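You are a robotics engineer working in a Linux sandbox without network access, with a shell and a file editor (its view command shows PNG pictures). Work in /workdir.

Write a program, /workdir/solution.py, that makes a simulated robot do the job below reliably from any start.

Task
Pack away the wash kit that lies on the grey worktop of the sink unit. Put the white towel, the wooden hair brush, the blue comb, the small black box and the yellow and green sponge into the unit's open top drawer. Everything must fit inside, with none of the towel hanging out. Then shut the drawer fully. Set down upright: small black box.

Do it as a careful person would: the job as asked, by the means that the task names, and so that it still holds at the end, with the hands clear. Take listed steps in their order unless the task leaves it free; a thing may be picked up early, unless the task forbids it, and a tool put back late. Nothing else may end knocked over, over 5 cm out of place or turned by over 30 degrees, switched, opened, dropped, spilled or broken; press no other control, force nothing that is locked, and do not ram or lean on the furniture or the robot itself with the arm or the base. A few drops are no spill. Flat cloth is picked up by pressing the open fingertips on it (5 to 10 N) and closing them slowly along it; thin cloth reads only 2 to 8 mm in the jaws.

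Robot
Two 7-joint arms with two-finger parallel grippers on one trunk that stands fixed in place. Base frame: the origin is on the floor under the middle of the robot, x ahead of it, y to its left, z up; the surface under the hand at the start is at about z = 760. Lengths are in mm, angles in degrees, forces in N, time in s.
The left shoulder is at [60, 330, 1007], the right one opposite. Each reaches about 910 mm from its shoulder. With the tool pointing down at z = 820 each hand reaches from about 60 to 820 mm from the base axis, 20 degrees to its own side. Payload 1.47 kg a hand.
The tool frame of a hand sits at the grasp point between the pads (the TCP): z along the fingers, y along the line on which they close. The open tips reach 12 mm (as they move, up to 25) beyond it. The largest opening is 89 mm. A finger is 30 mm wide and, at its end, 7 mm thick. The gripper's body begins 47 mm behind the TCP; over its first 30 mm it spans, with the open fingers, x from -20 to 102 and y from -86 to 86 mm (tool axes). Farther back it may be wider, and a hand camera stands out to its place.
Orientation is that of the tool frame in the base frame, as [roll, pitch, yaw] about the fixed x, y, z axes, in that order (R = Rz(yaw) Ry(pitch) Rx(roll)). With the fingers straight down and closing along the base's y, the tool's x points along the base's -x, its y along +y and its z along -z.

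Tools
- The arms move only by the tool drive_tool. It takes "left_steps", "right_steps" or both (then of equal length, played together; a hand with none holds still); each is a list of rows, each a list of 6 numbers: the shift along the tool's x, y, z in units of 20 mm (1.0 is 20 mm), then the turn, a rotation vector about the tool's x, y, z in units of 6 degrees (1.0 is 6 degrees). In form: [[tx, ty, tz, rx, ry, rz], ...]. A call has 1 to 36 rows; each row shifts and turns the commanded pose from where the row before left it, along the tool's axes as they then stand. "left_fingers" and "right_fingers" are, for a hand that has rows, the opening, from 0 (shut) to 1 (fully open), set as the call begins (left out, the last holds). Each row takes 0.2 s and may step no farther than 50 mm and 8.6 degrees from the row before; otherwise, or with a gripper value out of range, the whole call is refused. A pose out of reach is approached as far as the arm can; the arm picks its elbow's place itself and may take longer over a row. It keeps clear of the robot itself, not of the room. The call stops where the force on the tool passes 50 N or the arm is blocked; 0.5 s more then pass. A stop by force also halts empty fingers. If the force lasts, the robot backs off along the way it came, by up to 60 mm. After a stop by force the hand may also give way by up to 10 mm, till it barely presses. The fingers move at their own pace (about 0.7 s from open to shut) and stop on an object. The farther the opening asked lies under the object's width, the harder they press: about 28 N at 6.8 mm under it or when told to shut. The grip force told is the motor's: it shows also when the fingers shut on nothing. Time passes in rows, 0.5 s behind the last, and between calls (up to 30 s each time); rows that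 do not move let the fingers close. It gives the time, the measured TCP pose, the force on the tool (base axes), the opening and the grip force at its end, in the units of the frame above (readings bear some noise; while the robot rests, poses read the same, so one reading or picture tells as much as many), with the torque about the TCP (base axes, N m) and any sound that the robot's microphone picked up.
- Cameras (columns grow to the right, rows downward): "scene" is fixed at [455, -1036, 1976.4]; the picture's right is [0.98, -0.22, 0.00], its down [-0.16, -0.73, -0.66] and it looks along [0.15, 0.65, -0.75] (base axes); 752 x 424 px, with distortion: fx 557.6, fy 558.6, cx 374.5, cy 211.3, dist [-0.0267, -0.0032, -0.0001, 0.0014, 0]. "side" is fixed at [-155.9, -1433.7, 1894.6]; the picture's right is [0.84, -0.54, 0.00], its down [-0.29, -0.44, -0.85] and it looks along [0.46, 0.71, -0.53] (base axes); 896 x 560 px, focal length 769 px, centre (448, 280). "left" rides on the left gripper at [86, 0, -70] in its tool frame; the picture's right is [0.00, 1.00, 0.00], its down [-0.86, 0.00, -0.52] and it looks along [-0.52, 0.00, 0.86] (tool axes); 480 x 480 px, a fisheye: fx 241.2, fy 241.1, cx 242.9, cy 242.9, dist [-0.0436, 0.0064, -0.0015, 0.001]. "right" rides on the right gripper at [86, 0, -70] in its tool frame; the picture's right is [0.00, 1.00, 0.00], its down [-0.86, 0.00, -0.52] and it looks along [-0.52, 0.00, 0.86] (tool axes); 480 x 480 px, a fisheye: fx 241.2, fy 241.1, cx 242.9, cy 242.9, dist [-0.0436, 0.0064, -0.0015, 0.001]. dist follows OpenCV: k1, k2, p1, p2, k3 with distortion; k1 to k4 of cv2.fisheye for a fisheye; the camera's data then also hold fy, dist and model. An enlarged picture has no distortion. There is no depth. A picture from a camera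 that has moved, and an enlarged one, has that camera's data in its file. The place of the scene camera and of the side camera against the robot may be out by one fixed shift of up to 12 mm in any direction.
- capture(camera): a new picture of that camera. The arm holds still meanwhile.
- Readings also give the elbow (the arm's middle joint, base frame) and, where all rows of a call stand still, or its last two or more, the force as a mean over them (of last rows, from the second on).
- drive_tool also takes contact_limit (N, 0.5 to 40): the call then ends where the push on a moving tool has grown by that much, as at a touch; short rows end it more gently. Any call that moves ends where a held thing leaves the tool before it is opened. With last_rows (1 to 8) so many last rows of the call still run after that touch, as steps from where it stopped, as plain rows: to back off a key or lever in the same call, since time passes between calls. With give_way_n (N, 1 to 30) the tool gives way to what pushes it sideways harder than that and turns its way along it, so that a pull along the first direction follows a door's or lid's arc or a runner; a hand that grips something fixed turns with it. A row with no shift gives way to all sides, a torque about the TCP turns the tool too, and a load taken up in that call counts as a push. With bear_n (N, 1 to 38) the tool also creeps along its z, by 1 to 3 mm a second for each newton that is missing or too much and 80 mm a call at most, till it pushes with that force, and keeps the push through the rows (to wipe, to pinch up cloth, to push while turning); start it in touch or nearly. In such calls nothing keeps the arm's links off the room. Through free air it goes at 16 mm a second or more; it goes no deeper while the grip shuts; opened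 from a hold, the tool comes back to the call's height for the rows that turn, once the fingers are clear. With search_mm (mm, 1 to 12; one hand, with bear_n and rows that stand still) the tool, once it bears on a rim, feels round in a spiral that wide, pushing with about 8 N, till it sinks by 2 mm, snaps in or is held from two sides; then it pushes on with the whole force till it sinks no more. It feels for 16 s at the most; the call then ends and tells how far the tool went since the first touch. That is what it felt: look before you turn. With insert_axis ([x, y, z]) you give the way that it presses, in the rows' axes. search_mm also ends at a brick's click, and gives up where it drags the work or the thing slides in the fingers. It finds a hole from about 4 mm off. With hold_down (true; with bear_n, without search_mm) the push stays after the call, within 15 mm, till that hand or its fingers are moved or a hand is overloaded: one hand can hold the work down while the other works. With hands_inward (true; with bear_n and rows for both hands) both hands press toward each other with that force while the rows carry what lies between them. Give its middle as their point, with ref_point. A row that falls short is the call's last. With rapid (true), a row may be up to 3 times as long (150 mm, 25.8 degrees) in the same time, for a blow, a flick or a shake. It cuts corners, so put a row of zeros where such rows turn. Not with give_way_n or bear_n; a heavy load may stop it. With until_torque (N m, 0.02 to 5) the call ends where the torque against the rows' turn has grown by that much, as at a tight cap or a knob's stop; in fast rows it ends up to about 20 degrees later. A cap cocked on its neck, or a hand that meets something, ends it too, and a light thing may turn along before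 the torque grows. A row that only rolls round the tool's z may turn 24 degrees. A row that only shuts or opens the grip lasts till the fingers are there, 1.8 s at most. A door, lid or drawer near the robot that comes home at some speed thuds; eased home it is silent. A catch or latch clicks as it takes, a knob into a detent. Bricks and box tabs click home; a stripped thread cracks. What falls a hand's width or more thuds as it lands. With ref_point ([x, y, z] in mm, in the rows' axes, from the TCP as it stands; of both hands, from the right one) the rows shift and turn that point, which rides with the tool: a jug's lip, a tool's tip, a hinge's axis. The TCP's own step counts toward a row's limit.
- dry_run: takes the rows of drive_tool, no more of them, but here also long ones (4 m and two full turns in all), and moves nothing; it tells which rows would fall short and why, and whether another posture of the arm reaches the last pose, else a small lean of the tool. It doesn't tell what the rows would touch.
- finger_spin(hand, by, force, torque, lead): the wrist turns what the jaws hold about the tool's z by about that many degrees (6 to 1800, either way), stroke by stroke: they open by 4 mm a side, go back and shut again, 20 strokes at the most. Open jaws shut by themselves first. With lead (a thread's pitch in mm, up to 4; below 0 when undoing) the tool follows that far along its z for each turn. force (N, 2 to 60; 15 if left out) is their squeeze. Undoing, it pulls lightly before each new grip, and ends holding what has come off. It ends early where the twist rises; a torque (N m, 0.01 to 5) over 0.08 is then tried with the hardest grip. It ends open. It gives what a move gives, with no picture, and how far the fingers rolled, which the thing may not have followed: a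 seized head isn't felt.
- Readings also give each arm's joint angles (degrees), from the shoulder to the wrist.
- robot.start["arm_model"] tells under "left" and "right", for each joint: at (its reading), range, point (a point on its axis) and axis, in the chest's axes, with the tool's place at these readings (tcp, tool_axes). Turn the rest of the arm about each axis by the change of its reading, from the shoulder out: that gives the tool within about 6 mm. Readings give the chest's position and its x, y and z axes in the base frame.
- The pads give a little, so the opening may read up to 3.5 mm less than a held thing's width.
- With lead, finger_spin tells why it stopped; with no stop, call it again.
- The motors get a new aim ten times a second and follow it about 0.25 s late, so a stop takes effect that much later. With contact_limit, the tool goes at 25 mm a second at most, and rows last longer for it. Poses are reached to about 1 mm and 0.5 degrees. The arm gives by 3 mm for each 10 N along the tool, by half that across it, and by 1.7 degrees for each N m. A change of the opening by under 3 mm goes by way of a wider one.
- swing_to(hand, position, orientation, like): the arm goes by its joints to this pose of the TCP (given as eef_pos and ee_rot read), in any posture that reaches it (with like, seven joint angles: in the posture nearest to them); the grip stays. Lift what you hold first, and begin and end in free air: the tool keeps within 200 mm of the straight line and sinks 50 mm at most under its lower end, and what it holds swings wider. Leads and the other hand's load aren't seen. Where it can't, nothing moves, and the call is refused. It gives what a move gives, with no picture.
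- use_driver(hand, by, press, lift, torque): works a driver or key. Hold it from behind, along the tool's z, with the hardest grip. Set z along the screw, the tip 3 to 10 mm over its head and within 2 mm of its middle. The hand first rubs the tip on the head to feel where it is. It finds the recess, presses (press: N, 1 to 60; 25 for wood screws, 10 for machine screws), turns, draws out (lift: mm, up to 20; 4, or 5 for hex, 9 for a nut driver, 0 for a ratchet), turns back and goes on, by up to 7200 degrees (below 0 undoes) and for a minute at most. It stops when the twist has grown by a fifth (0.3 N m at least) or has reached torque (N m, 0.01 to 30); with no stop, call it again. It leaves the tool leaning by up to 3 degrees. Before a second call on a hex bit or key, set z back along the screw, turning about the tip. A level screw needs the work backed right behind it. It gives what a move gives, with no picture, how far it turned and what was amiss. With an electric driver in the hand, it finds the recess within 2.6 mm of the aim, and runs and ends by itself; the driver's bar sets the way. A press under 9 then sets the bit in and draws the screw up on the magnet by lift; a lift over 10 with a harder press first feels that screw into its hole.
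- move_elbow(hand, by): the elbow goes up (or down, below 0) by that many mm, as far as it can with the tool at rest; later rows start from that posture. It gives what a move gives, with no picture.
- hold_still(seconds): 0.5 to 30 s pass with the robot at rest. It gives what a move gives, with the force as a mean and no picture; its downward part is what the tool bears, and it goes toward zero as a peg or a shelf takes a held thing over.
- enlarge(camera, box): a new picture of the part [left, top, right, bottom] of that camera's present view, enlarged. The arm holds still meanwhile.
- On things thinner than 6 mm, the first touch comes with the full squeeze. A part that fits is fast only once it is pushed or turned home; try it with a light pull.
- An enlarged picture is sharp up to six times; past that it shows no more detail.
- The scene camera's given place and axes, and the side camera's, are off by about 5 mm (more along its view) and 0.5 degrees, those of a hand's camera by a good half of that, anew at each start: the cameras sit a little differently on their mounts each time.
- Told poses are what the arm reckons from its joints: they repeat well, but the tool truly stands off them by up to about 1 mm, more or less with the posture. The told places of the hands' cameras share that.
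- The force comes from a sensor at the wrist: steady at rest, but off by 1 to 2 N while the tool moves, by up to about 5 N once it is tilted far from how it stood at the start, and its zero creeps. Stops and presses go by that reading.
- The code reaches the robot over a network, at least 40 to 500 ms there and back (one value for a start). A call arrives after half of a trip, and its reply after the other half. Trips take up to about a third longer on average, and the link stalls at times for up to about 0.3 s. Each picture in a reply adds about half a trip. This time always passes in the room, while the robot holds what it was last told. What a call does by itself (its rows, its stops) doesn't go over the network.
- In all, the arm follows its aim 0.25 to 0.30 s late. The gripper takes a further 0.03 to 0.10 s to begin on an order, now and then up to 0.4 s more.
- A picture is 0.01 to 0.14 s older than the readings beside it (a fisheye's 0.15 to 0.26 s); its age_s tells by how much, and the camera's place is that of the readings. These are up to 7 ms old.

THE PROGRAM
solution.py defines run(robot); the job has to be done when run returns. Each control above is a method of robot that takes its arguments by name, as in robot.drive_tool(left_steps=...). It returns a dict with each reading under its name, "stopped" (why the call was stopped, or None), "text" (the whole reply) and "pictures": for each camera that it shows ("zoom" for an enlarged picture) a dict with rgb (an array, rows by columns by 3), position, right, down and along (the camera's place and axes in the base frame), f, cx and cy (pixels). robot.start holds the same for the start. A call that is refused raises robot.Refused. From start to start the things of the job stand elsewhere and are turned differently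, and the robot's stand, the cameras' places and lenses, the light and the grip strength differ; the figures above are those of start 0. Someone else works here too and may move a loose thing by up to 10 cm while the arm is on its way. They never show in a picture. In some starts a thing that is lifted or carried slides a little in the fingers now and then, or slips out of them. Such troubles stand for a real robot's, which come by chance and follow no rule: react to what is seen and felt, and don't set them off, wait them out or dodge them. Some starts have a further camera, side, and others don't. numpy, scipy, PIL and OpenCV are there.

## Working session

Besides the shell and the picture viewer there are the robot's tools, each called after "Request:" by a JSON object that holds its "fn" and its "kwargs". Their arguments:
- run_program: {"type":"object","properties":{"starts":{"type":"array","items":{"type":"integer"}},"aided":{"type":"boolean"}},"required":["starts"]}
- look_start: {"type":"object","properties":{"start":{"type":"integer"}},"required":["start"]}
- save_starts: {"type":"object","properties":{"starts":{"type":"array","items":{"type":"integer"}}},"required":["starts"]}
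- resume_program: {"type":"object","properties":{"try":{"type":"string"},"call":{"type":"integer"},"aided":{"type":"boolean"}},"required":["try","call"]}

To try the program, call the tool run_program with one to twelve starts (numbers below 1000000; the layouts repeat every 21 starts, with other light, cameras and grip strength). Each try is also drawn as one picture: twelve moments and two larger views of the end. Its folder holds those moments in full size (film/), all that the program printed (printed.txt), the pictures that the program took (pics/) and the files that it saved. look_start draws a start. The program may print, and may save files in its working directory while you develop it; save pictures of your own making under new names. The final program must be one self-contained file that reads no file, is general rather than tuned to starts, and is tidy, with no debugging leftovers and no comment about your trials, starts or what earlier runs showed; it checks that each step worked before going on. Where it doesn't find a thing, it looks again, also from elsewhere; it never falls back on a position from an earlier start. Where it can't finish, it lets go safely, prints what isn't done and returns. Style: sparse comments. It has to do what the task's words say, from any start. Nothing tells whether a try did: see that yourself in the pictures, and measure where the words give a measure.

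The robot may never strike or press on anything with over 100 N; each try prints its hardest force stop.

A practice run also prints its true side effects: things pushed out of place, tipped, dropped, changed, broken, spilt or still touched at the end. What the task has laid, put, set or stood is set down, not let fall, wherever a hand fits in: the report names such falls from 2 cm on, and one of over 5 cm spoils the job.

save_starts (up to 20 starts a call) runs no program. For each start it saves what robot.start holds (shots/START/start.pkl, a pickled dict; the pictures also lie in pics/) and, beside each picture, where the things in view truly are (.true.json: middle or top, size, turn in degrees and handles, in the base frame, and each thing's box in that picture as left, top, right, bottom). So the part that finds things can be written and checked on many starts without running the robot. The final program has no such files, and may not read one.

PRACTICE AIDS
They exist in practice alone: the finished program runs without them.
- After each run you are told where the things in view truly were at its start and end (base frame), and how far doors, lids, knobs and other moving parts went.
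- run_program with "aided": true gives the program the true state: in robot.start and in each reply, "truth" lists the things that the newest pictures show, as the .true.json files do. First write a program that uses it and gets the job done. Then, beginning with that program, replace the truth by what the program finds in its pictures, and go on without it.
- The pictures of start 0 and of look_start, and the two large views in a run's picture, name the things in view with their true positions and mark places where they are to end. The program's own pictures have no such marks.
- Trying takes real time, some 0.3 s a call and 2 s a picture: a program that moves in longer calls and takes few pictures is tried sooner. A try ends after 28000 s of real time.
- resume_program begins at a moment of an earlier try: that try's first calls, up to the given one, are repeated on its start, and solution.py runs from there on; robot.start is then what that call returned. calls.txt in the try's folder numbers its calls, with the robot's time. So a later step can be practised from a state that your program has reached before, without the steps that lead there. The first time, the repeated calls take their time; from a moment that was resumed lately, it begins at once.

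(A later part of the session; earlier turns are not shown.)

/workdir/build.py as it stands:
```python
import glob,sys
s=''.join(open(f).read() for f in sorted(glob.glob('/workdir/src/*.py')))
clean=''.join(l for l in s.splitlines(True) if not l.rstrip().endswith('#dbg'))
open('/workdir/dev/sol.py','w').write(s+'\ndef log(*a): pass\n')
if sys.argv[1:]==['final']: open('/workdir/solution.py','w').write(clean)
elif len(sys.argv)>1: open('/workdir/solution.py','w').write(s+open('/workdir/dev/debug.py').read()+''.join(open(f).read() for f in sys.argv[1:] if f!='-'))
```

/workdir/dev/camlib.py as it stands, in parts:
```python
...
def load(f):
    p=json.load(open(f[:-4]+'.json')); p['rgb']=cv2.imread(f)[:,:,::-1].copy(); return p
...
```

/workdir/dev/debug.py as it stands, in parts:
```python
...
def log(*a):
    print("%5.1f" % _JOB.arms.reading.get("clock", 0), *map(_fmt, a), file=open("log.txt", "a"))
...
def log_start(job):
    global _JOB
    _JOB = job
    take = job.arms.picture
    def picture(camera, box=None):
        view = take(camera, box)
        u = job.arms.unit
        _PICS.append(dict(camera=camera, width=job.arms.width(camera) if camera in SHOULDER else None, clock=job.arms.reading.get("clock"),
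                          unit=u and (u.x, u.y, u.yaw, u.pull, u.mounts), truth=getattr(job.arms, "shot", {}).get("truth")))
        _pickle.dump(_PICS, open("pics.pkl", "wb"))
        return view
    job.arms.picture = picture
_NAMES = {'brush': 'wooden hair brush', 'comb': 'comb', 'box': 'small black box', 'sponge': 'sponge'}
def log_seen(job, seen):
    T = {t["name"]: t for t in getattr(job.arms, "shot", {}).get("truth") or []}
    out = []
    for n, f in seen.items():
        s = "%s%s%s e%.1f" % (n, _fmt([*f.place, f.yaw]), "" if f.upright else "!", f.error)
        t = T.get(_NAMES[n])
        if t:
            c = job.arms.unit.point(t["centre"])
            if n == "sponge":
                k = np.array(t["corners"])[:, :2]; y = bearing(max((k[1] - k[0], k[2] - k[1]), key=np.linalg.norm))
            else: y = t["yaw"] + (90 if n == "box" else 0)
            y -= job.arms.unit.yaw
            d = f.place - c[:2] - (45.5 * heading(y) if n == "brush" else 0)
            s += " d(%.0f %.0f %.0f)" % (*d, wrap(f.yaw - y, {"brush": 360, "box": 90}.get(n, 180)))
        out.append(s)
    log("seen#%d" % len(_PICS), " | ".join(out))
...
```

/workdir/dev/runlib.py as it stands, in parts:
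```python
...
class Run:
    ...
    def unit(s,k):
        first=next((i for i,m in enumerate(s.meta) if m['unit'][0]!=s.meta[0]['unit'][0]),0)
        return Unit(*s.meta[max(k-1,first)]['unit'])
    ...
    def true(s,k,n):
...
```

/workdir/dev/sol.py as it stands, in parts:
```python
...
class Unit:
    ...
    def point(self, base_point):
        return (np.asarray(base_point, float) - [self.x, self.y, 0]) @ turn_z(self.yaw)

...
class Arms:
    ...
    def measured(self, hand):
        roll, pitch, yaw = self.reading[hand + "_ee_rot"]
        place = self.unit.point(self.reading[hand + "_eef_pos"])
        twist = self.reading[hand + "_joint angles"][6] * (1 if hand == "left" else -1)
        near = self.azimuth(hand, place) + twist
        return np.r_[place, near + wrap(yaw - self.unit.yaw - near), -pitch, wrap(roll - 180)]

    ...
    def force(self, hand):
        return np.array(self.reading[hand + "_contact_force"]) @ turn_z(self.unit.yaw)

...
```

View /workdir/runs/024_start110/film.png

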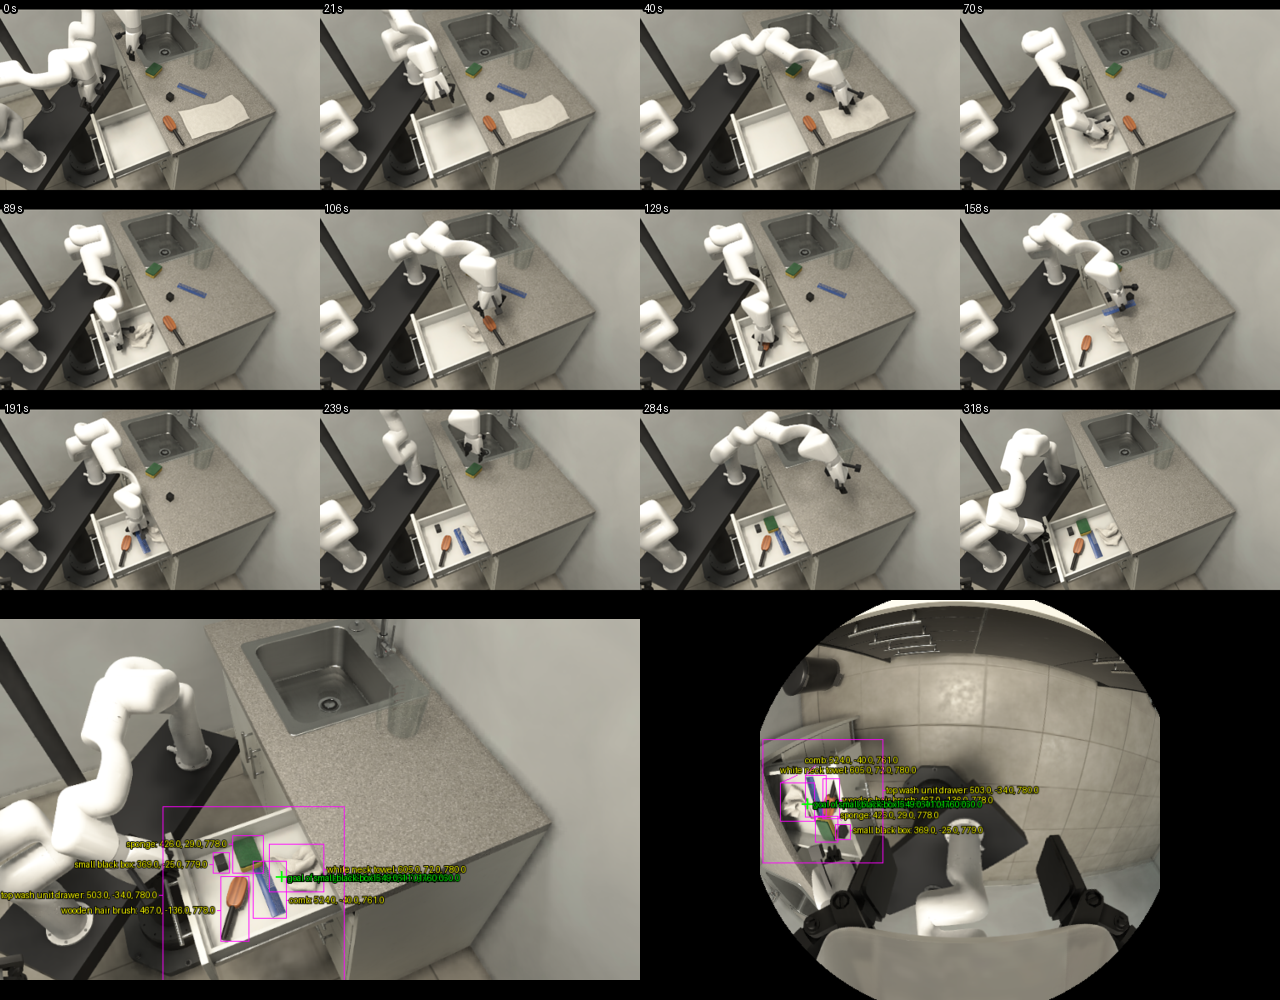

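```bash
cd /workdir && cat > /tmp/m.py <<'E'
from PIL import Image, ImageDraw
import sys
d='runs/024_start110/pics/'
fs=['010_zoom','049_zoom','065_zoom','089_left','094_left','123_left','132_left','160_left','181_zoom']
W=420
im=Image.new('RGB',(W*3,W*3))
for i,f in enumerate(fs):
    p=Image.open(d+f+'.png').convert('RGB').resize((W,W)); ImageDraw.Draw(p).text((4,4),f,fill=(255,0,0)); im.paste(p,((i%3)*W,(i//3)*W))
im.save('pics/m.png')
E
python3 /tmp/m.py; sed -n 1,70p runs/024_start110/calls.txt | tr '\n' ';'
```

```text
1 7.9 s dry_run;2 14.7 s drive_tool;3 16.1 s move_elbow;4 16.2 s dry_run;5 21.0 s drive_tool;6 21.1 s capture;7 21.2 s enlarge;8 21.3 s dry_run;9 24.1 s drive_tool;10 24.2 s capture;11 24.3 s dry_run;12 26.9 s drive_tool;13 27.0 s capture;14 32.3 s dry_run;15 32.4 s dry_run;16 34.2 s drive_tool;17 34.2 s capture;18 35.4 s drive_tool;19 39.6 s drive_tool;20 42.0 s drive_tool;21 43.2 s drive_tool;22 44.6 s drive_tool;23 46.0 s drive_tool;24 47.4 s drive_tool;25 48.8 s drive_tool;26 54.6 s drive_tool;27 55.6 s drive_tool;28 63.0 s drive_tool;29 64.4 s drive_tool;30 69.8 s drive_tool;31 71.0 s drive_tool;32 73.6 s drive_tool;33 73.7 s dry_run;34 76.3 s drive_tool;35 76.4 s capture;36 76.6 s dry_run;37 79.2 s drive_tool;38 79.3 s enlarge;39 79.6 s dry_run;40 79.6 s dry_run;41 82.8 s drive_tool;42 84.0 s drive_tool;43 87.2 s drive_tool;44 89.0 s drive_tool;45 94.5 s drive_tool;46 95.9 s drive_tool;47 97.3 s drive_tool;48 97.3 s dry_run;49 100.5 s drive_tool;50 100.6 s enlarge;51 101.2 s dry_run;52 101.3 s dry_run;53 103.3 s drive_tool;54 103.4 s capture;55 106.4 s move_elbow;56 106.5 s dry_run;57 106.6 s dry_run;58 107.8 s drive_tool;59 108.8 s drive_tool;60 113.2 s drive_tool;61 114.8 s drive_tool;62 114.9 s capture;63 116.7 s drive_tool;64 117.7 s drive_tool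;65 121.9 s drive_tool;66 127.1 s drive_tool;67 129.4 s drive_tool;68 130.5 s drive_tool;69 132.5 s drive_tool;70 132.5 s capture;
```

View /workdir/pics/m.png

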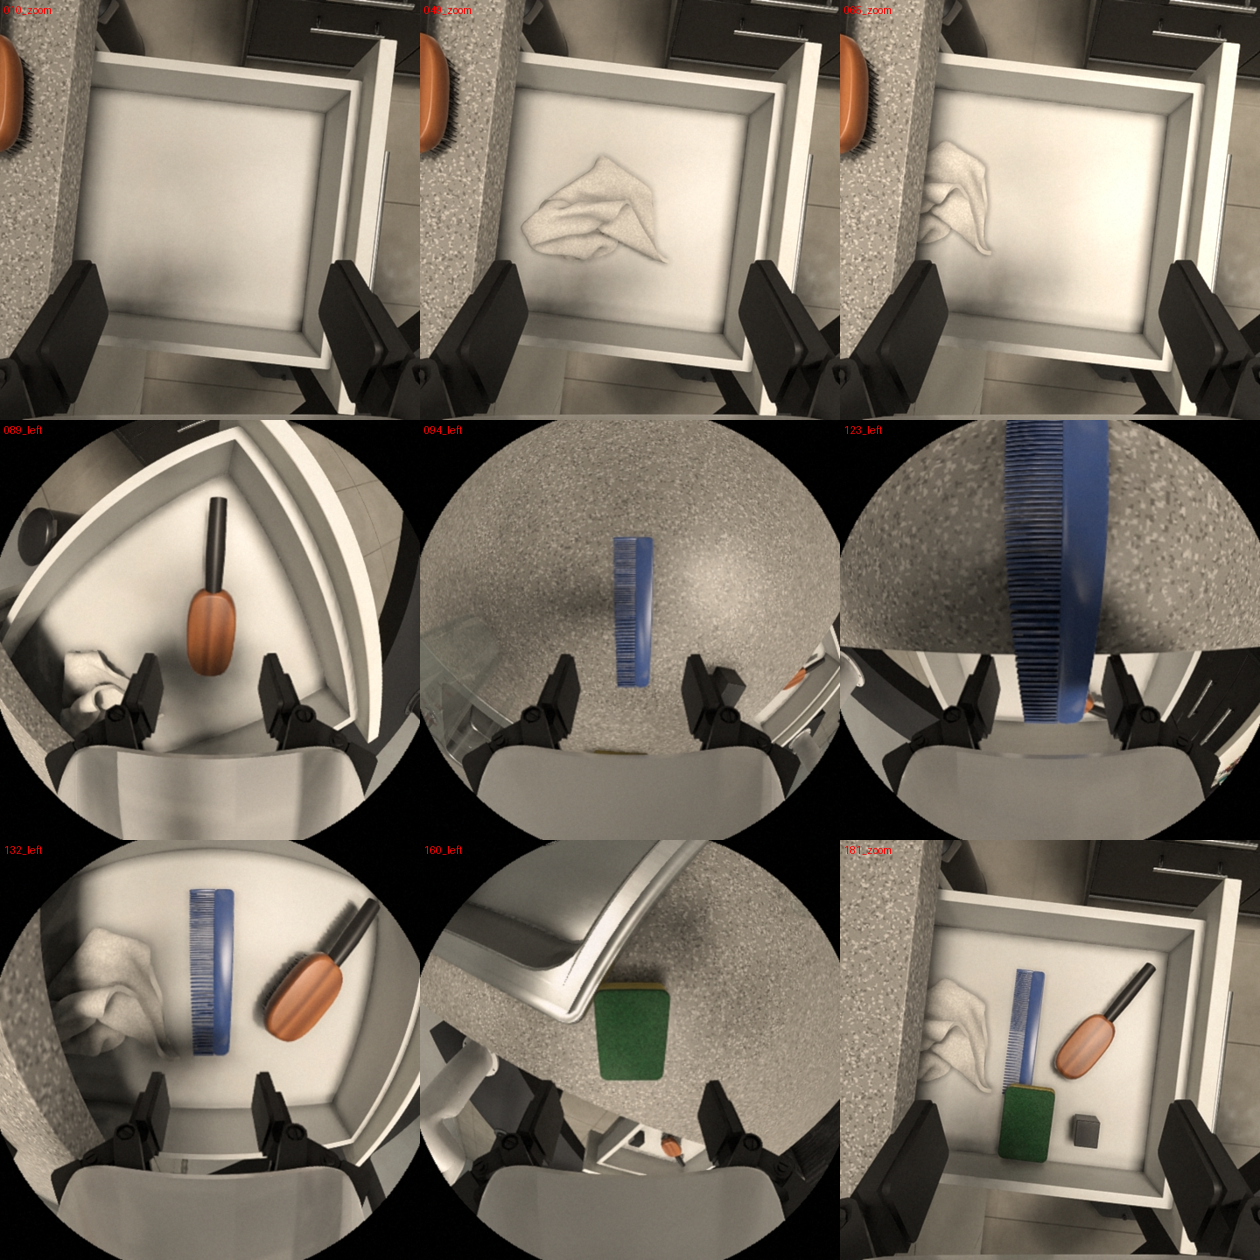

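```bash
cd /workdir && python3 - <<'E'
import json
t=json.load(open('shots/5/pics/000_left.true.json')) if __import__('os').path.exists('shots/5/pics/000_left.true.json') else None
print([x for x in (t if isinstance(t,list) else t['things']) if 'drawer' in x['name']] if t else __import__('os').listdir('shots/5'))
E
cat dev/L; cat dev/runlib.py
```

```text
[{'name': 'top wash unit drawer inside', 'top': [581.0, 43.0, 760.0], 'size': [310.0, 486.0], 'yaw': -45.0}, {'name': 'top wash unit drawer', 'centre': [535.0, -2.0, 780.0], 'handles': [[361.0, -177.0, 796.0]], 'moves': 'slides', 'axis': [-0.71, -0.71, 0.0], 'now': 350.0, 'shut_open': [0.0, 475.0], 'box': [64, 114, 247, 307]}]
#!/bin/bash
# L run.start : the log without routine lines
f=$(ls -d /workdir/runs/$(printf %03d ${1%.*})_start${1#*.})
grep -v -E " (reach|rim) " $f/log.txt | cut -c1-${2:-190}
from sol import *
import pickle,glob,sys,re
from camlib import load
sys.path.append('/workdir'); from mont import mont
NAMES={'brush':'wooden hair brush','comb':'comb','box':'small black box','sponge':'sponge'}
class Run:
    def __init__(s,n):
        n=str(n).split('.'); s.dir=glob.glob(f'/workdir/runs/{int(n[0]):03d}_start'+(n[1] if n[1:] else '*'))[0]
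        s.start=int(s.dir.split('start')[-1]); s.name=f'{n[0]}.{s.start}'
        s.meta=pickle.load(open(s.dir+'/pics.pkl','rb'))
        s.files=[f for f in sorted(glob.glob(s.dir+'/pics/*.png')) if not f.split('/')[-1].startswith('000')]
    def __len__(s): return min(len(s.meta),len(s.files))
    def unit(s,k):
        first=next((i for i,m in enumerate(s.meta) if m['unit'][0]!=s.meta[0]['unit'][0]),0)
        return Unit(*s.meta[max(k-1,first)]['unit'])
    def view(s,k):
        m=s.meta[k-1]; return View(load(s.files[k-1]),m['camera'] if m['width'] else None,m['width'] or OPEN)
    def scene(s,k):
        u=s.unit(k); return Colours(s.view(k).placed(u),u)
    def true(s,k,n):
        T={t['name']:t for t in s.meta[k-1]['truth'] or []}; t=T.get(NAMES[n]); unit=s.unit(k)
        if not t: return None
        c=unit.point(t['centre'])
        if n=='sponge':
            q=np.array(t['corners'])[:,:2]; y=bearing(max((q[1]-q[0],q[2]-q[1]),key=np.linalg.norm))
        else: y=t['yaw']+(90 if n=='box' else 0)
        y-=unit.yaw
        return c[:2]+(45.5*heading(y) if n=='brush' else 0),y,c[2]
def runs(*ns): return [Run(f"{n}.{d.split('start')[-1]}") for n in ns for d in sorted(glob.glob(f'/workdir/runs/{int(n):03d}_*'))]
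def start_views(R): return [View(load(f),c if (c:=f.split('_')[-1][:-4]) in SHOULDER else None) for f in sorted(glob.glob(R.dir+'/pics/000_*.png'))]
def bgr(v): return np.uint8(v.rgb[...,::-1]).copy()
if __name__=='__main__':
    R=Run(sys.argv[1]); ks=[int(k) for k in sys.argv[3:]]; ims=[]
    for k in ks:
        im=cv2.resize(bgr(R.view(k)),(480,480),interpolation=cv2.INTER_AREA); cv2.putText(im,str(k),(3,16),0,.6,(0,0,255),2); ims.append(im)
    mont(ims,'/workdir/pics/m.png',int(sys.argv[2]))
```

```bash
cd /workdir && python3 - <<'E'
p='dev/debug.py'
s=open(p).read()
s=s.replace("    job.arms.picture = picture\n","""    job.arms.picture = picture
    drive, last = job.arms.drive, [350.0]
    def slid(reply):
        for t in reply.get("truth") or []:
            if t["name"] == "top wash unit drawer" and abs(t["now"] - last[0]) > 0.3:
                last[0] = t["now"]; log("DRAWER", "%.1f" % t["now"])
    def driven(hand, rows, width=None, **options):
        stopped = drive(hand, rows, width, **options)
        r = job.arms.reading
        if job.arms.unit: log("drive", len(rows), job.arms.measured(hand), job.arms.force(hand), r[hand + "_joint angles"], job.arms.unit.point(r[hand + "_elbow"]), r.get("sound") or "")
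        slid(r)
        return stopped
    job.arms.drive = driven
    def picture2(camera, box=None):
        view = picture(camera, box); slid(job.arms.shot); return view
    job.arms.picture = picture2
""")
open(p,'w').write(s)
E
sed -i 's/(reach|rim)/(reach|rim|drive)/' dev/L; python3 build.py -
```

```text
(no output)
```

Request:
{"fn": "run_program", "kwargs": {"starts": [110,108], "aided": true}}

```text
start 110: the program ran to its end; ended at 303 s after 172 calls; force stops 0; side effects: none; picture: runs/025_start110/film.png
truly, at the start (base frame, mm): white neck towel middle [898.0, 196.0, 913.0], its own corners [[708.0, 151.0, 920.0], [826.0, 22.0, 913.0], [1072.0, 246.0, 920.0], [954.0, 374.0, 913.0]], 100% lying open; top wash unit drawer inside top [581.0, 43.0, 760.0], turned -45.0 degrees; wooden hair brush middle [727.0, 25.0, 928.0], turned 139.0 degrees; comb middle [732.0, 324.0, 912.0], turned 173.0 degrees; sponge middle [475.0, 380.0, 927.0]; small black box middle [638.0, 219.0, 930.0], turned -112.0 degrees; top wash unit drawer middle [535.0, -2.0, 780.0], slid to 350.0 (shut 0.0, open 475.0); measuring jug middle [716.0, 547.0, 982.0], turned -135.0 degrees
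truly, at the end (base frame, mm): white neck towel middle [882.0, 338.0, 779.0], its own corners [[776.0, 293.0, 768.0], [883.0, 216.0, 766.0], [928.0, 383.0, 763.0], [861.0, 322.0, 762.0]], 33% lying open; wooden hair brush middle [744.0, 141.0, 778.0], turned 102.0 degrees; comb middle [791.0, 237.0, 761.0], turned 137.0 degrees; sponge middle [711.0, 314.0, 778.0]; small black box middle [649.0, 254.0, 779.0], turned -135.0 degrees; top wash unit drawer middle [782.0, 245.0, 780.0], slid to -0.0 (shut 0.0, open 475.0); second wash unit drawer middle [782.0, 245.0, 636.0], slid to 0.0 (shut 0.0, open 475.0)
truly, parts that move: top wash unit drawer slides from 0 (shut) to 475 (open) mm: 350 at the start, -0 to 350 on the way, -0 at the end; second wash unit drawer slides from 0 (shut) to 475 (open) mm: 0 at the start, 0 to 0 on the way, 0 at the end; third wash unit drawer slides from 0 (shut) to 475 (open) mm: 0 at the start, 0 to 0 on the way, 0 at the end; right wash unit sink cupboard door turns from 0 (shut) to 94 (open) degrees: 0 at the start, 0 to 0 on the way, 0 at the end
The wash kit is packed and the drawer is shut.

start 108: the program ran to its end; ended at 331 s after 186 calls; force stops 0; side effects: none; picture: runs/025_start108/film.png
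truly, at the start (base frame, mm): white neck towel middle [597.0, 924.0, 913.0], its own corners [[494.0, 757.0, 920.0], [669.0, 749.0, 913.0], [684.0, 1081.0, 920.0], [511.0, 1089.0, 913.0]], 100% lying open; top wash unit drawer inside top [480.0, 591.0, 760.0], turned 0.0 degrees; wooden hair brush middle [421.0, 841.0, 928.0], turned 77.0 degrees; comb middle [295.0, 888.0, 912.0], turned 93.0 degrees; sponge middle [189.0, 807.0, 926.0]; small black box middle [209.0, 682.0, 930.0], turned 58.0 degrees; top wash unit drawer middle [480.0, 527.0, 780.0], slid to 350.0 (shut 0.0, open 475.0)
truly, at the end (base frame, mm): white neck towel middle [499.0, 996.0, 778.0], its own corners [[494.0, 877.0, 762.0], [524.0, 942.0, 773.0], [508.0, 1063.0, 762.0], [454.0, 954.0, 762.0]], 33% lying open; wooden hair brush middle [534.0, 786.0, 778.0], turned 2.0 degrees; comb middle [532.0, 865.0, 764.0], turned -2.0 degrees; sponge middle [384.0, 866.0, 776.0]; small black box middle [361.0, 786.0, 779.0], turned 0.0 degrees; top wash unit drawer middle [480.0, 877.0, 780.0], slid to -0.0 (shut 0.0, open 475.0); second wash unit drawer middle [480.0, 877.0, 636.0], slid to 0.0 (shut 0.0, open 475.0)
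truly, parts that move: top wash unit drawer slides from 0 (shut) to 475 (open) mm: 350 at the start, -0 to 350 on the way, -0 at the end; second wash unit drawer slides from 0 (shut) to 475 (open) mm: 0 at the start, 0 to 0 on the way, 0 at the end; third wash unit drawer slides from 0 (shut) to 475 (open) mm: 0 at the start, 0 to 0 on the way, 0 at the end
Not done: the drawer is not shut
```

```bash
cd /workdir/dev && grep -v -E " (rim) " ../runs/025_start110/log.txt | cut -c1-200 | grep -v "^ *[0-9.]* reach"
```

```text
  0.0 unit (606 70 45 352) 317 75
  0.0 park right 1
 15.9 drive 31 (-655 -239 1178 -87 -0.1 0.2) (0.0 0.0 0.2) (-24 -23 -13 104 -5.0 99 5.4) (-705 160 1296) 
 17.3 elbow (78 -38 -46 110 -27 98 -145) (38 -23 -23 111 -9.0 91 -163)
 22.2 drive 21 (-143 37 1066 -83 31 -0.2) (0.1 0.1 -0.3) (30 -10 8.0 124 3.0 36 -2.2) (-213 570 1305) 
 25.3 drive 11 (185 211 1186 -16 31 -0.3) (0.0 -0.3 -0.3) (2.3 -9.2 1.5 102 -18 62 38) (-203 564 1305) 
 28.1 drive 10 (262 23 1176 -77 41 -0.4) (0.1 -0.1 -0.4) (-4.5 26 5.1 65 23 56 -40) (-75 453 1248) 
 28.1 unit (608 72 45 353) 606 75 (-9.8 19 -56 2.7 -3.0 -0.6)
 28.1 jug (430 263)
 28.1 seen#4 brush(51 -74 90) e2.3 d(4 -3 -4) | box(126 83 112) e1.2 d(1 -0 -1)
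 28.1 seen#4 brush(49 -74 97) e3.1 d(1 -2 3) | comb(269 92 128) e3.4 d(3 0 -0) | box(127 86 113) e2.7 d(2 3 -0) | sponge(125 315 33) e2.6 d(1 3 0)
 28.1 seen#4 brush(50 -74 96) e4.2 d(2 -2 2)
 28.1 towel patch 59 97
 36.0 drive 5 (266 -51 1032 -53 30 0.4) (0.1 0.2 -0.1) (12 44 -7.3 55 6.0 51 -2.4) (-68 372 1183) 
 36.0 pinch (282 -73 939 -53 30 0.0) (282 -73 1170 -53 50 0.0)
 36.0 towel patch 57 99
 37.2 drive 2 (266 -51 1032 -53 30 0.4) (0.1 -0.1 -0.2) (12 44 -7.3 56 6.0 51 -2.4) (-69 373 1183) 
 41.4 drive 18 (282 -70 952 -53 30 0.4) (0.0 -0.1 -0.1) (11 53 -6.5 53 6.4 44 -2.6) (-53 354 1143) 
 44.0 drive 11 (282 -71 939 -53 30 0.4) (0.1 -0.1 1.3) (11 53 -6.4 54 6.4 43 -2.6) (-53 353 1141) 
 44.0 lower -0.4 (0.1 -0.1 1.3) 62 stopped in row 9 (left hand): the force on the tool changed by as much
 45.2 drive 3 (283 -73 938 -53 30 0.3) (-1.0 0.4 4.4) (11 54 -6.3 53 6.5 43 -2.7) (-52 351 1137) 
 46.6 drive 2 (284 -74 940 -53 31 0.4) (-1.1 1.3 7.3) (11 54 -6.3 52 6.4 43 -2.6) (-51 350 1135) 
 48.0 drive 2 (285 -74 941 -53 31 0.2) (0.1 -0.8 7.5) (11 54 -6.2 52 6.5 43 -2.7) (-50 351 1135) 
 49.4 drive 2 (284 -75 942 -53 31 0.2) (-0.3 -0.8 8.0) (11 54 -6.2 53 6.5 43 -2.7) (-51 352 1137) 
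 50.8 drive 2 (284 -74 942 -53 31 0.6) (0.2 -0.9 8.0) (11 54 -6.4 53 6.3 43 -2.6) (-52 351 1137) 
 52.0 drive 2 (285 -75 941 -53 31 0.1) (-0.1 0.2 8.3) (11 54 -6.1 52 6.5 43 -2.7) (-50 351 1135) 
 53.0 drive 2 (285 -75 941 -53 31 0.1) (-0.1 0.3 8.3) (11 54 -6.1 52 6.5 43 -2.7) (-50 351 1135) 
 53.0 pinched (285 -75 941 -53 31 0.1) 52 (-0.1 0.3 8.3)
 60.4 drive 34 (-118 -2.1 1162 -0.0 30 0.4) (-0.1 -0.1 -0.2) (62 26 -21 58 -21 97 85) (-238 401 1250) 
 61.8 drive 4 (-118 -2.2 1162 -0.0 30 0.4) (0.0 -0.1 -0.3) (62 26 -21 57 -21 97 85) (-238 400 1249) 
 67.2 drive 24 (-71 0.2 812 -0.0 35 -0.2) (-0.6 -0.0 1.1) (63 36 -24 103 -30 46 109) (-248 364 1217) 
 67.2 towel carried (-71 0.2 812 -0.0 35 -0.2) 52 (-0.6 -0.0 1.1) None
 68.4 drive 1 (-71 0.5 812 -0.4 35 0.4) (0.0 -0.1 0.3) (63 36 -24 103 -30 47 109) (-249 363 1216) 
 71.0 drive 10 (-119 0.4 979 -0.2 30 0.3) (-0.1 -0.3 0.1) (64 21 -21 93 -24 69 99) (-240 420 1262) 
 73.9 drive 10 (184 -19 1193 -56 41 -0.1) (-0.1 -0.3 0.2) (25 19 -18 74 8.6 47 -4.4) (-142 441 1268) 
 73.9 towel left 0.0
 76.8 drive 10 (-145 38 1066 -83 31 -0.2) (-0.2 -0.1 0.1) (45 -10 -5.9 124 -1.6 36 1.1) (-200 572 1305) 
 76.8 heap 21 ((-175 -73) (26 71)) False
 80.4 drive 13 (-209 0.2 936 -0.1 9.7 0.1) (-0.1 -0.2 -0.1) (47 21 2.7 95 -12 65 99) (-213 416 1261) 
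 81.6 drive 3 (-210 0.7 856 -0.2 9.7 0.1) (-0.1 -0.1 0.0) (47 26 2.3 101 -13 54 101) (-213 394 1247) 
 84.8 drive 13 (-209 0.7 798 -0.2 9.7 0.1) (-0.1 0.1 0.1) (47 32 1.6 103 -14 47 103) (-214 372 1229) 
 86.6 drive 6 (-209 0.7 786 -0.2 9.7 0.1) (-0.1 -0.2 0.3) (47 33 1.4 103 -15 46 103) (-214 368 1225) 
 86.6 lower 0.0 (-0.1 -0.2 0.3) 56 
 91.4 drive 21 (-35 0.4 787 0.1 50 -0.1) (0.0 -0.3 0.3) (61 43 -21 100 -49 51 125) (-250 339 1189) 
 91.4 tucked (-35 0.4 787 0.1 50 -0.1) (0.0 -0.3 0.3) None
 92.8 drive 4 (-104 0.6 847 -0.5 35 0.4) (-0.1 -0.0 0.3) (58 31 -13 101 -35 55 113) (-236 379 1233) 
 94.2 drive 4 (-104 0.4 967 -0.3 35 0.1) (-0.1 -0.1 0.2) (58 22 -13 95 -33 68 104) (-229 417 1261) 
 97.5 drive 13 (-144 38 1065 -83 31 -0.2) (-0.1 -0.1 -0.1) (57 -11 -18 124 -5.7 35 4.0) (-189 573 1304) 
 97.5 heap 16 ((-76 -109) (50 71)) False
100.6 drive 7 (51 -72 1040 -90 9.9 -0.1) (-0.1 0.1 0.1) (33 45 -26 45 23 84 -30) (-134 341 1182) 
100.6 seen#10 brush(50 -73 98) e1.9 d(2 -2 4)
104.2 drive 2 (50 -71 1040 -82 10 -0.2) (-0.2 -0.1 0.0) (35 43 -27 48 22 83 -23) (-142 342 1188) 
104.2 move brush (51 -81 943 -82 10 0.0) 75 12 (-184 -17 793 -120 10 0.0) 5
105.3 drive 2 (50 -71 1040 -83 10 -0.2) (-0.2 -0.1 -0.1) (35 43 -27 48 22 83 -23) (-142 342 1188) 
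109.7 drive 19 (51 -79 956 -82 10 -0.2) (-0.1 0.1 0.0) (38 43 -26 63 22 69 -25) (-153 340 1188) 
111.3 drive 5 (51 -80 942 -83 10 -0.2) (-0.1 -0.0 0.1) (38 44 -26 64 23 67 -25) (-154 338 1186) 
113.2 drive 1 (51 -80 943 -83 10 -0.2) (-0.1 -0.1 2.6) (38 44 -26 64 23 67 -25) (-154 338 1186) 
113.2 grip brush (-0.4 1.0 -0.6 -0.1 0.0 -0.2) 50 23 (-0.1 -0.1 2.6)
114.2 drive 2 (51 -80 953 -82 10 -0.2) (-0.3 -0.0 -0.7) (38 44 -26 63 22 68 -25) (-153 339 1187) 
118.4 drive 18 (-184 -16 911 -120 9.9 -0.1) (-0.3 0.1 -1.0) (58 20 -18 103 16 50 -44) (-222 421 1264) 
118.4 carried (-184 -16 911 -120 9.9 -0.1) 50 23 (-0.3 0.1 -1.0) None
118.4 held brush (-1.6 2.7 -0.2) tilt 0
123.7 drive 23 (-185 -16 806 -120 9.9 -0.1) (0.0 0.0 -0.9) (56 30 -16 108 22 37 -49) (-230 381 1235) 
126.2 drive 10 (-184 -17 792 -120 10 -0.2) (-0.1 -0.2 0.3) (56 32 -15 108 23 35 -50) (-229 374 1230) 
126.2 lower -1.0 (-0.1 -0.2 0.3) 50 stopped in row 9 (left hand): the force on the tool changed by as much
127.2 drive 1 (-185 -17 792 -120 10 -0.2) (-0.3 -0.0 0.1) (56 32 -15 108 23 35 -50) (-229 374 1230) 
129.2 drive 7 (-185 -16 892 -120 10 -0.1) (-0.2 -0.1 -0.1) (57 22 -18 105 16 47 -44) (-222 415 1261) 
129.2 seen#13 brush(-180 -13 59) e2.2 d(-0 -4 1)
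135.0 drive 18 (266 95 1035 -52 10 0.0) (-0.1 -0.1 0.3) (22 38 -38 63 25 77 -19) (-95 389 1214) 
135.0 seen#14 comb(268 91 127) e1.4 d(3 -0 -1) | box(126 84 114) e4.3 d(2 1 1)
137.8 elbow (22 38 -38 63 25 77 -19) (22 37 -38 63 25 77 -19)
139.0 drive 2 (267 94 1036 -52 9.7 -0.2) (-0.1 -0.1 -0.1) (22 38 -38 61 26 78 -19) (-90 387 1211) 
139.0 move comb (272 87 937 -53 10 0.0) 66 65 (34 10.0 937 -0.0 10 0.0) 4
140.0 drive 2 (267 94 1036 -52 9.7 -0.2) (-0.1 -0.1 -0.1) (22 38 -38 61 26 78 -19) (-91 386 1211) 
144.4 drive 19 (270 88 951 -52 9.7 -0.2) (-0.1 0.1 -0.1) (23 40 -36 72 27 66 -21) (-95 376 1204) 
145.7 drive 3 (271 88 946 -52 9.7 -0.2) (0.1 -0.2 0.2) (23 40 -36 72 27 65 -21) (-94 375 1202) 
148.1 drive 9 (272 87 932 -52 9.7 -0.1) (-0.5 -0.1 1.0) (23 41 -35 74 27 63 -21) (-94 372 1200) 
148.1 lower -1.6 (-0.5 -0.1 1.0) 66 stopped in row 9 (left hand): the force on the tool changed by as much
149.1 drive 2 (272 88 936 -52 9.7 -0.2) (-0.1 -0.1 0.0) (23 41 -35 73 27 64 -21) (-94 374 1201) 
150.4 drive 1 (272 87 937 -52 9.7 -0.2) (0.1 -0.1 0.0) (23 41 -35 73 27 64 -21) (-94 374 1201) 
150.4 grip comb (-0.1 0.5 0.3 0.1 -0.3 -0.2) 40 23 (0.1 -0.1 0.0)
152.4 drive 7 (272 88 1002 -52 10 0.0) (0.4 0.0 0.2) (21 39 -35 65 25 72 -19) (-90 384 1208) 
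155.9 drive 14 (34 11 1002 -0.2 9.9 -0.1) (0.1 -0.1 0.3) (60 31 -48 81 15 73 58) (-216 385 1239) 
155.9 carried (34 11 1002 -0.2 9.9 -0.1) 40 22 (0.1 -0.1 0.3) None
155.9 held comb (-0.2 0.3 0.8) tilt 0
159.0 drive 12 (35 11 949 -0.2 9.9 -0.1) (0.0 0.0 0.3) (62 33 -48 88 17 65 57) (-223 376 1233) 
161.3 drive 10 (35 10 937 -0.2 9.9 -0.1) (-0.1 -0.1 0.7) (61 34 -48 89 18 63 57) (-223 374 1230) 
161.3 lower 0.6 (-0.1 -0.1 0.7) 40 stopped in row 9 (left hand): the force on the tool changed by as much
162.3 drive 1 (35 10 937 -0.2 9.9 -0.1) (-0.2 0.1 0.1) (61 34 -48 89 18 63 57) (-223 374 1230) 
164.2 drive 6 (34 11 1037 -0.2 9.9 -0.1) (-0.1 -0.1 0.0) (59 31 -48 75 14 78 58) (-211 386 1240) 
164.2 seen#17 comb(30 13 180) e1.5 d(1 3 -0) | box(126 86 113) e1.4 d(1 3 -0) | sponge(123 311 34) e4.4 d(-0 -1 1)
166.6 elbow (59 31 -48 75 14 78 58) (54 28 -40 75 9.4 78 61)
167.9 drive 3 (-25 13 1020 -0.0 -0.1 0.1) (-0.3 -0.0 0.4) (54 26 -37 79 16 80 63) (-202 401 1252) 
167.9 seen#18 brush(-163 -6.5 65) e4.2 d(17 2 8) | comb(29 13 180) e1.5 d(-0 4 -0) | box(124 85 116) e1.9 d(-1 2 3)
170.6 drive 2 (-24 13 1020 -0.0 -0.0 0.1) (-0.1 -0.1 0.1) (54 26 -37 79 16 80 63) (-202 401 1252) 
170.6 move comb (-24 14 920 -0.3 0.0 0.0) 66 26 (-105 41 784 -90 0.0 0.0) 5
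171.7 drive 2 (-24 13 1020 -0.0 -0.0 0.1) (-0.3 -0.0 0.0) (54 26 -37 79 16 80 63) (-202 401 1252) 
176.1 drive 19 (-24 14 933 -0.0 -0.0 0.1) (-0.4 -0.1 0.2) (55 28 -35 90 17 67 61) (-206 393 1246) 
177.7 drive 5 (-24 14 919 -0.0 -0.0 0.1) (-0.1 -0.1 0.2) (55 28 -34 92 17 65 61) (-206 390 1244) 
179.6 drive 1 (-24 14 920 -0.0 -0.0 0.1) (-0.2 -0.1 0.1) (55 28 -34 92 17 65 61) (-206 390 1244) 
179.6 grip comb (-0.1 0.1 -0.7 0.3 -0.0 0.1) 40 23 (-0.2 -0.1 0.1)
181.0 drive 4 (-24 14 946 -0.0 -0.1 0.1) (-0.1 -0.1 0.0) (54 27 -35 89 16 69 62) (-205 395 1248) 
185.0 drive 17 (-105 41 902 -90 -0.1 -0.1) (-0.1 -0.0 0.0) (50 17 -17 107 6.1 57 -15) (-202 434 1272) 
185.0 carried (-105 41 902 -90 -0.1 -0.1) 40 23 (-0.1 -0.0 0.0) None
185.0 held comb (-0.0 -0.6 -1.4) tilt 0
190.3 drive 23 (-105 41 796 -90 -0.0 0.3) (0.0 0.0 0.0) (50 27 -17 112 11 42 -18) (-206 390 1244) 
192.4 drive 10 (-105 40 784 -90 -0.0 0.2) (-0.2 -0.1 0.4) (50 29 -16 112 12 41 -18) (-205 384 1239) 
192.4 lower -0.4 (-0.2 -0.1 0.4) 40 stopped in row 8 (left hand): the force on the tool changed by as much
193.4 drive 1 (-105 40 784 -90 -0.0 0.2) (-0.1 -0.2 0.0) (50 29 -16 112 12 41 -18) (-205 384 1239) 
195.4 drive 7 (-104 41 884 -90 -0.0 0.2) (-0.1 -0.0 -0.1) (50 19 -18 108 6.6 54 -15) (-204 428 1269) 
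195.4 seen#21 brush(-172 -14 61) e3.6 d(8 -5 4) | comb(-102 -12 91) e1.3 d(2 -0 -0)
199.6 drive 12 (127 87 1041 -68 -0.1 -0.2) (-0.4 0.1 0.3) (32 25 -29 75 12 83 -19) (-143 415 1253) 
199.6 seen#22 brush(-148 -10 60) e4.5 d(31 -1 3) | box(128 85 113) e1.0 d(3 1 -0)
199.6 seen#23 box(127 85 113) e0.5 d(2 1 0)
202.7 drive 2 (127 85 1041 -67 -0.0 -0.1) (-0.3 -0.0 0.1) (32 25 -29 74 12 84 -19) (-142 413 1252) 
202.7 move box (127 85 941 -67 0.0 0.0) 56 12 (-193 100 791 -90 0.0 0.0) 5
203.7 drive 2 (127 85 1041 -67 -0.0 -0.1) (-0.2 0.1 -0.1) (32 25 -29 74 12 84 -19) (-142 413 1252) 
208.1 drive 19 (128 85 954 -67 -0.1 -0.1) (-0.1 -0.1 0.0) (32 26 -28 87 13 70 -19) (-145 409 1250) 
209.7 drive 5 (127 85 940 -67 -0.1 -0.1) (-0.3 -0.0 0.1) (32 26 -27 89 13 68 -20) (-144 407 1248) 
211.2 drive 1 (127 85 940 -67 -0.0 -0.1) (-0.3 -0.0 0.3) (32 26 -27 89 13 68 -20) (-144 407 1248) 
211.2 grip box (0.7 0.5 -0.5 -0.3 -0.0 -0.1) 30 23 (-0.3 -0.0 0.3)
212.4 drive 3 (127 85 952 -67 -0.0 -0.1) (-0.3 -0.1 -0.2) (32 26 -27 88 13 69 -19) (-144 410 1250) 
216.8 drive 19 (-193 101 909 -90 0.1 0.0) (-0.2 -0.1 -0.1) (54 3.7 -10 123 0.8 54 -2.1) (-207 499 1296) 
216.8 carried (-193 101 909 -90 0.1 0.0) 30 23 (-0.2 -0.1 -0.1) None
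216.8 held box (0.1 0.0 -1.0) tilt 0
222.1 drive 23 (-193 101 803 -90 0.1 0.0) (-0.4 -0.1 0.0) (57 15 -14 128 5.9 37 -5.8) (-220 445 1276) 
224.4 drive 10 (-193 100 790 -90 0.1 0.0) (-0.1 -0.1 0.6) (57 17 -13 128 6.6 35 -6.3) (-221 436 1272) 
224.4 lower -1.0 (-0.1 -0.1 0.6) 30 stopped in row 9 (left hand): the force on the tool changed by as much
225.4 drive 1 (-193 100 790 -90 0.1 0.0) (-0.2 -0.4 0.2) (57 17 -13 128 6.6 35 -6.3) (-221 436 1272) 
227.4 drive 7 (-192 101 890 -90 0.1 0.0) (-0.3 -0.0 0.0) (57 5.3 -14 124 1.6 50 -2.8) (-209 492 1294) 
227.4 seen#26 brush(-179 -9.5 413) e2.5 d(0 -1 -4) | comb(-101 -12 90) e3.2 d(3 -1 -1) | box(-191 100 90) e1.1 d(2 -1 -0)
227.4 seen#27 box(-191 100 92) e1.0 d(2 -1 2)
234.3 drive 18 (126 315 1036 32 -0.1 0.2) (-0.1 -0.3 0.2) (26 -13 -30 118 -6.9 74 76) (-189 601 1303) 
234.3 seen#28 sponge(125 316 32) e1.4 d(1 4 -0)
238.1 drive 2 (126 316 1036 32 -0.0 0.2) (-0.3 -0.1 0.1) (26 -14 -30 118 -6.9 74 75) (-189 601 1303) 
238.1 move sponge (125 316 936 32 0.0 0.0) 86 12 (-105 94 786 -90 0.0 0.0) 5
239.1 drive 2 (126 316 1036 32 -0.0 0.2) (-0.1 -0.1 0.2) (26 -14 -30 118 -6.9 74 75) (-189 601 1303) 
243.5 drive 19 (125 316 949 32 -0.0 0.2) (0.0 -0.1 0.0) (24 -9.9 -30 129 -5.9 60 74) (-183 585 1303) 
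245.1 drive 5 (126 316 936 32 -0.0 0.2) (0.0 -0.1 0.3) (24 -8.8 -31 130 -5.4 57 74) (-181 580 1303) 
247.1 drive 1 (126 315 938 32 -0.2 -0.1) (0.8 -1.2 3.6) (24 -9.1 -31 130 -5.2 58 73) (-181 581 1303) 
247.1 grip sponge (1.9 -1.3 2.5 -0.2 -0.2 -0.1) 41 10 (0.8 -1.2 3.6)
248.1 drive 2 (126 316 948 32 -0.3 0.3) (-0.3 -0.0 0.1) (24 -9.7 -30 129 -5.5 60 74) (-183 584 1303) 
253.5 drive 24 (-104 94 903 -90 -0.1 -0.2) (-0.1 -0.2 -0.1) (42 7.4 -9.2 119 1.6 54 -14) (-192 482 1291) 
253.5 carried (-104 94 903 -90 -0.1 -0.2) 40 9.1 (-0.1 -0.2 -0.1) None
253.5 held sponge (-4.2 0.1 4.5) tilt None
258.8 drive 23 (-104 94 798 -90 -0.1 -0.2) (0.0 -0.1 0.0) (40 18 -7.5 124 4.1 38 -15) (-187 430 1269) 
260.8 drive 10 (-104 94 789 -90 -0.0 -0.2) (-0.2 -0.1 2.2) (43 20 -9.8 124 5.8 37 -16) (-191 424 1266) 
260.8 lower 3.5 (-0.2 -0.1 2.2) 41 stopped in row 7 (left hand): the force on the tool changed by as much
261.8 drive 1 (-105 94 788 -90 -0.1 -0.2) (0.1 -0.3 0.1) (43 20 -9.8 124 5.8 36 -16) (-191 424 1266) 
263.8 drive 7 (-104 94 889 -90 -0.0 -0.2) (0.0 0.0 0.1) (43 8.6 -10 120 2.2 52 -14) (-193 475 1289) 
263.8 seen#31 brush(-172 -9.4 241) e3.7 d(8 -0 -176) | comb(-101 -31 93) e1.8 d(2 -18 1) | box(-190 100 90) e1.0 d(2 -1 -0) | sponge(-103 96 89) e1.5 d(2 -2 0)
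266.6 drive 6 (-146 37 1065 -84 31 0.1) (0.1 -0.3 -0.3) (44 -10 -4.9 124 -1.9 36 1.4) (-201 571 1305) 
266.6 heap 16 ((-88 -109) (47 65)) False
266.6 seen#32 brush(-178 -9.7 58) e2.9 d(1 -1 1) | comb(-99 -32 -85) e4.2 d(4 -19 3) | box(-190 101 91) e2.3 d(3 0 1) | sponge(-104 99 89) e1.4 d(1 0 0)
272.0 drive 9 (-361 0.2 856 -90 -0.1 30) (-0.3 -0.1 -0.2) (66 40 6.0 80 -31 77 38) (-293 359 1198) 
272.0 push left (-330 0.0 858 -90 0.0 30) 254 (66 40 6.0 80 -31 77 38)
279.8 drive 36 (-184 0.3 857 -90 -0.0 30) (-3.1 -0.9 -0.5) (52 29 1.5 98 -35 62 28) (-230 382 1237) 
279.8 DRAWER 201.2
284.8 drive 22 (-79 0.2 857 -90 -0.0 30) (-3.3 -0.1 1.0) (44 28 -1.8 101 -36 55 19) (-199 386 1240) 
284.8 DRAWER 96.6
284.8 pushed (-79 0.2 857 -90 -0.0 30) (-3.3 -0.1 1.0) None
284.8 pushed 1023 (-3.3 -0.1 1.0) _gripper_force: 0.0
right_joint angles: [-24.1, -23.2, -13.1, 103.8, -5.0, 98.9, 5.4]
right_elbow: [-6.9, -313.0, 1296.1]
left joints allow a turn about the tool's z of: [200.0, -210.0]
chest position: [-0.2, -0.1, 1006.8]
chest axes: [[1.0, 0.0, 0.0001], [0.0, 1.0, 0.0001], [-0.0001, -0.0001, 1.0]]
286.8 drive 7 (-187 0.1 858 -90 -0.0 30) (-0.1 -0.1 0.1) (52 30 1.9 98 -35 62 28) (-230 381 1236) 
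292.5 drive 18 (-115 140 790 -31 75 1.1) (-0.1 -0.5 0.1) (67 27 -5.6 142 -99 70 168) (-269 403 1245) 
292.5 push left (-87 140 790 -30 75 0.0) 110 (67 27 -5.6 142 -99 70 168)
298.1 drive 25 (2.3 140 791 -31 75 1.1) (-0.1 -0.4 0.1) (56 26 -15 143 -119 64 173) (-227 395 1247) 
298.1 DRAWER 8.5
298.1 pushed (2.3 140 791 -31 75 1.1) (-0.1 -0.4 0.1) None
301.1 drive 16 (11 140 790 -32 75 1.6) (-1.7 0.4 0.7) (55 27 -15 143 -121 64 174) (-222 393 1246) 
301.1 DRAWER -0.0
301.1 pushed 43 (-1.7 0.4 0.7)  of: [360.0, 0.0]
chest position: [-0.2, -0.1, 1006.8]
chest axes: [[1.0, 0.0, 0.0001], [0.0, 1.0, 0.0], [-0.0001, 0.0, 1.0]]
heard: click
stopped in row 12 (left hand): the force on the tool changed by as much as was asked; the commanded pose now lies on the row's line, as far along as the tool got
303.1 drive 7 (-98 140 791 -29 75 -0.8) (0.0 -0.3 -0.1) (64 26 -5.0 143 -102 70 169) (-259 402 1247) 
```

```bash
cd /workdir/dev && tail -48 ../runs/025_start108/log.txt | cut -c1-420
```

```text
292.4 drive 7 (-188 0.1 858 -30 30 0.1) (0.4 0.0 0.3) (-69 -9.7 62 148 -42 23 91) (-328 385 1300) 
294.6 elbow (-69 -9.7 62 148 -42 23 91) (-69 -9.6 62 148 -42 23 90)
294.6 reach left (-112 -140 825 -30 75 0.0) 1 (-69 -9.6 62 148 -42 23 90)
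296.9 drive 7 (-111 -140 826 -28 75 -1.3) (0.8 -0.1 0.5) (-42 42 46 124 -125 85 145) (-165 228 1198) 
298.0 drive 2 (-111 -140 826 -31 75 1.0) (0.7 -0.2 0.6) (-42 42 45 124 -126 86 144) (-165 228 1198) 
298.0 push left (-82 -140 825 -30 75 0.0) 105 (-42 42 45 124 -126 86 144)
303.4 drive 24 (-2.2 -141 825 -31 75 0.6) (-3.0 0.1 -0.5) (-51 42 40 120 -135 73 144) (-135 253 1199) 
303.4 DRAWER 27.6
303.4 pushed (-2.2 -141 825 -31 75 0.6) (-3.0 0.1 -0.5) None
307.3 drive 16 (25 -140 825 -31 75 0.4) (-4.4 2.2 1.2) (-53 42 38 118 -138 70 144) (-127 257 1197) 
307.3 DRAWER -0.0
307.3 pushed 0.0 (-4.4 2.2 1.2) ce: 0.0
right_joint angles: [-20.4, -23.4, -15.4, 103.6, -6.5, 99.0, 6.8]
right_elbow: [-10.1, -319.0, 1295.9]
left joints allow a turn about the tool's z of: [340.0, -70.0]
chest position: [-0.1, 0.2, 1006.8]
chest axes: [[1.0, 0.0, 0.0001], [0.0, 1.0, 0.0001], [-0.0001, -0.0001, 1.0]]
heard: click
309.3 drive 7 (-81 -141 825 -30 75 0.1) (0.6 -0.3 0.4) (-44 42 43 124 -128 82 145) (-159 235 1201) 
310.4 drive 2 (-84 -140 825 -29 75 -0.3) (0.8 -0.5 0.5) (-44 41 44 124 -127 82 145) (-159 235 1202) 
310.4 reach left (-15 -140 825 -30 75 0.0) 1 (-44 41 44 124 -127 82 145)
313.2 drive 3 (-14 -139 824 -30 75 0.1) (0.6 -0.4 0.6) (-51 42 41 121 -134 75 144) (-136 251 1200) 
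313.2 push left (15 -140 825 -30 75 0.0) 8.0 (-51 42 41 121 -134 75 144)
314.8 drive 5 (0.0 -139 824 -30 75 0.0) (0.6 -0.4 0.4) (-52 42 40 120 -135 73 144) (-133 254 1199) 
314.8 pushed (0.0 -139 824 -30 75 0.0) (0.6 -0.4 0.4) None
318.7 drive 16 (25 -139 824 -30 75 -0.1) (-3.5 -0.1 0.8) (-53 42 38 119 -138 70 144) (-126 258 1197) 
318.7 pushed 0.0 (-3.5 -0.1 0.8) .9
right_gripper_force: 0.0
right_joint angles: [-20.4, -23.3, -15.4, 103.6, -6.5, 99.0, 6.8]
right_elbow: [-10.1, -319.0, 1295.9]
left joints allow a turn about the tool's z of: [340.0, -70.0]
chest position: [-0.0, 0.2, 1006.8]
chest axes: [[1.0, 0.0, 0.0], [0.0, 1.0, 0.0001], [0.0, -0.0001, 1.0]]
320.1 drive 4 (-11 -140 825 -30 75 0.0) (0.7 -0.4 0.2) (-50 41 40 121 -134 74 144) (-139 251 1201) 
321.2 drive 2 (-14 -140 824 -30 75 0.3) (0.6 -0.2 0.6) (-49 42 40 121 -134 75 144) (-139 248 1199) 
321.2 reach left (-15 -140 825 -30 75 0.0) 1 (-49 42 40 121 -134 75 144)
321.2 push left (15 -140 825 -30 75 0.0) 8.0 (-49 42 40 121 -134 75 144)
324.3 drive 5 (1.0 -140 824 -30 75 0.3) (0.2 0.0 0.5) (-50 42 39 120 -135 73 144) (-136 251 1199) 
324.3 pushed (1.0 -140 824 -30 75 0.3) (0.2 0.0 0.5) None
328.1 drive 16 (26 -140 824 -30 75 0.2) (-4.3 1.1 1.0) (-53 42 38 119 -138 71 144) (-126 257 1196) 
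328.1 pushed 0.0 (-4.3 1.1 1.0) t_gripper_force: 0.1
right_joint angles: [-20.4, -23.3, -15.4, 103.6, -6.5, 99.0, 6.8]
right_elbow: [-10.1, -319.0, 1295.9]
left joints allow a turn about the tool's z of: [340.0, -70.0]
chest position: [-0.0, 0.2, 1006.8]
chest axes: [[1.0, 0.0, 0.0001], [0.0, 1.0, 0.0001], [-0.0001, -0.0001, 1.0]]
329.6 drive 4 (-10 -140 826 -30 75 -0.2) (0.5 -0.5 0.2) (-50 41 40 121 -134 74 144) (-138 251 1201) 
330.6 drive 2 (-14 -140 824 -30 75 0.1) (0.4 -0.4 0.2) (-50 42 40 121 -134 75 144) (-139 249 1200) 
```

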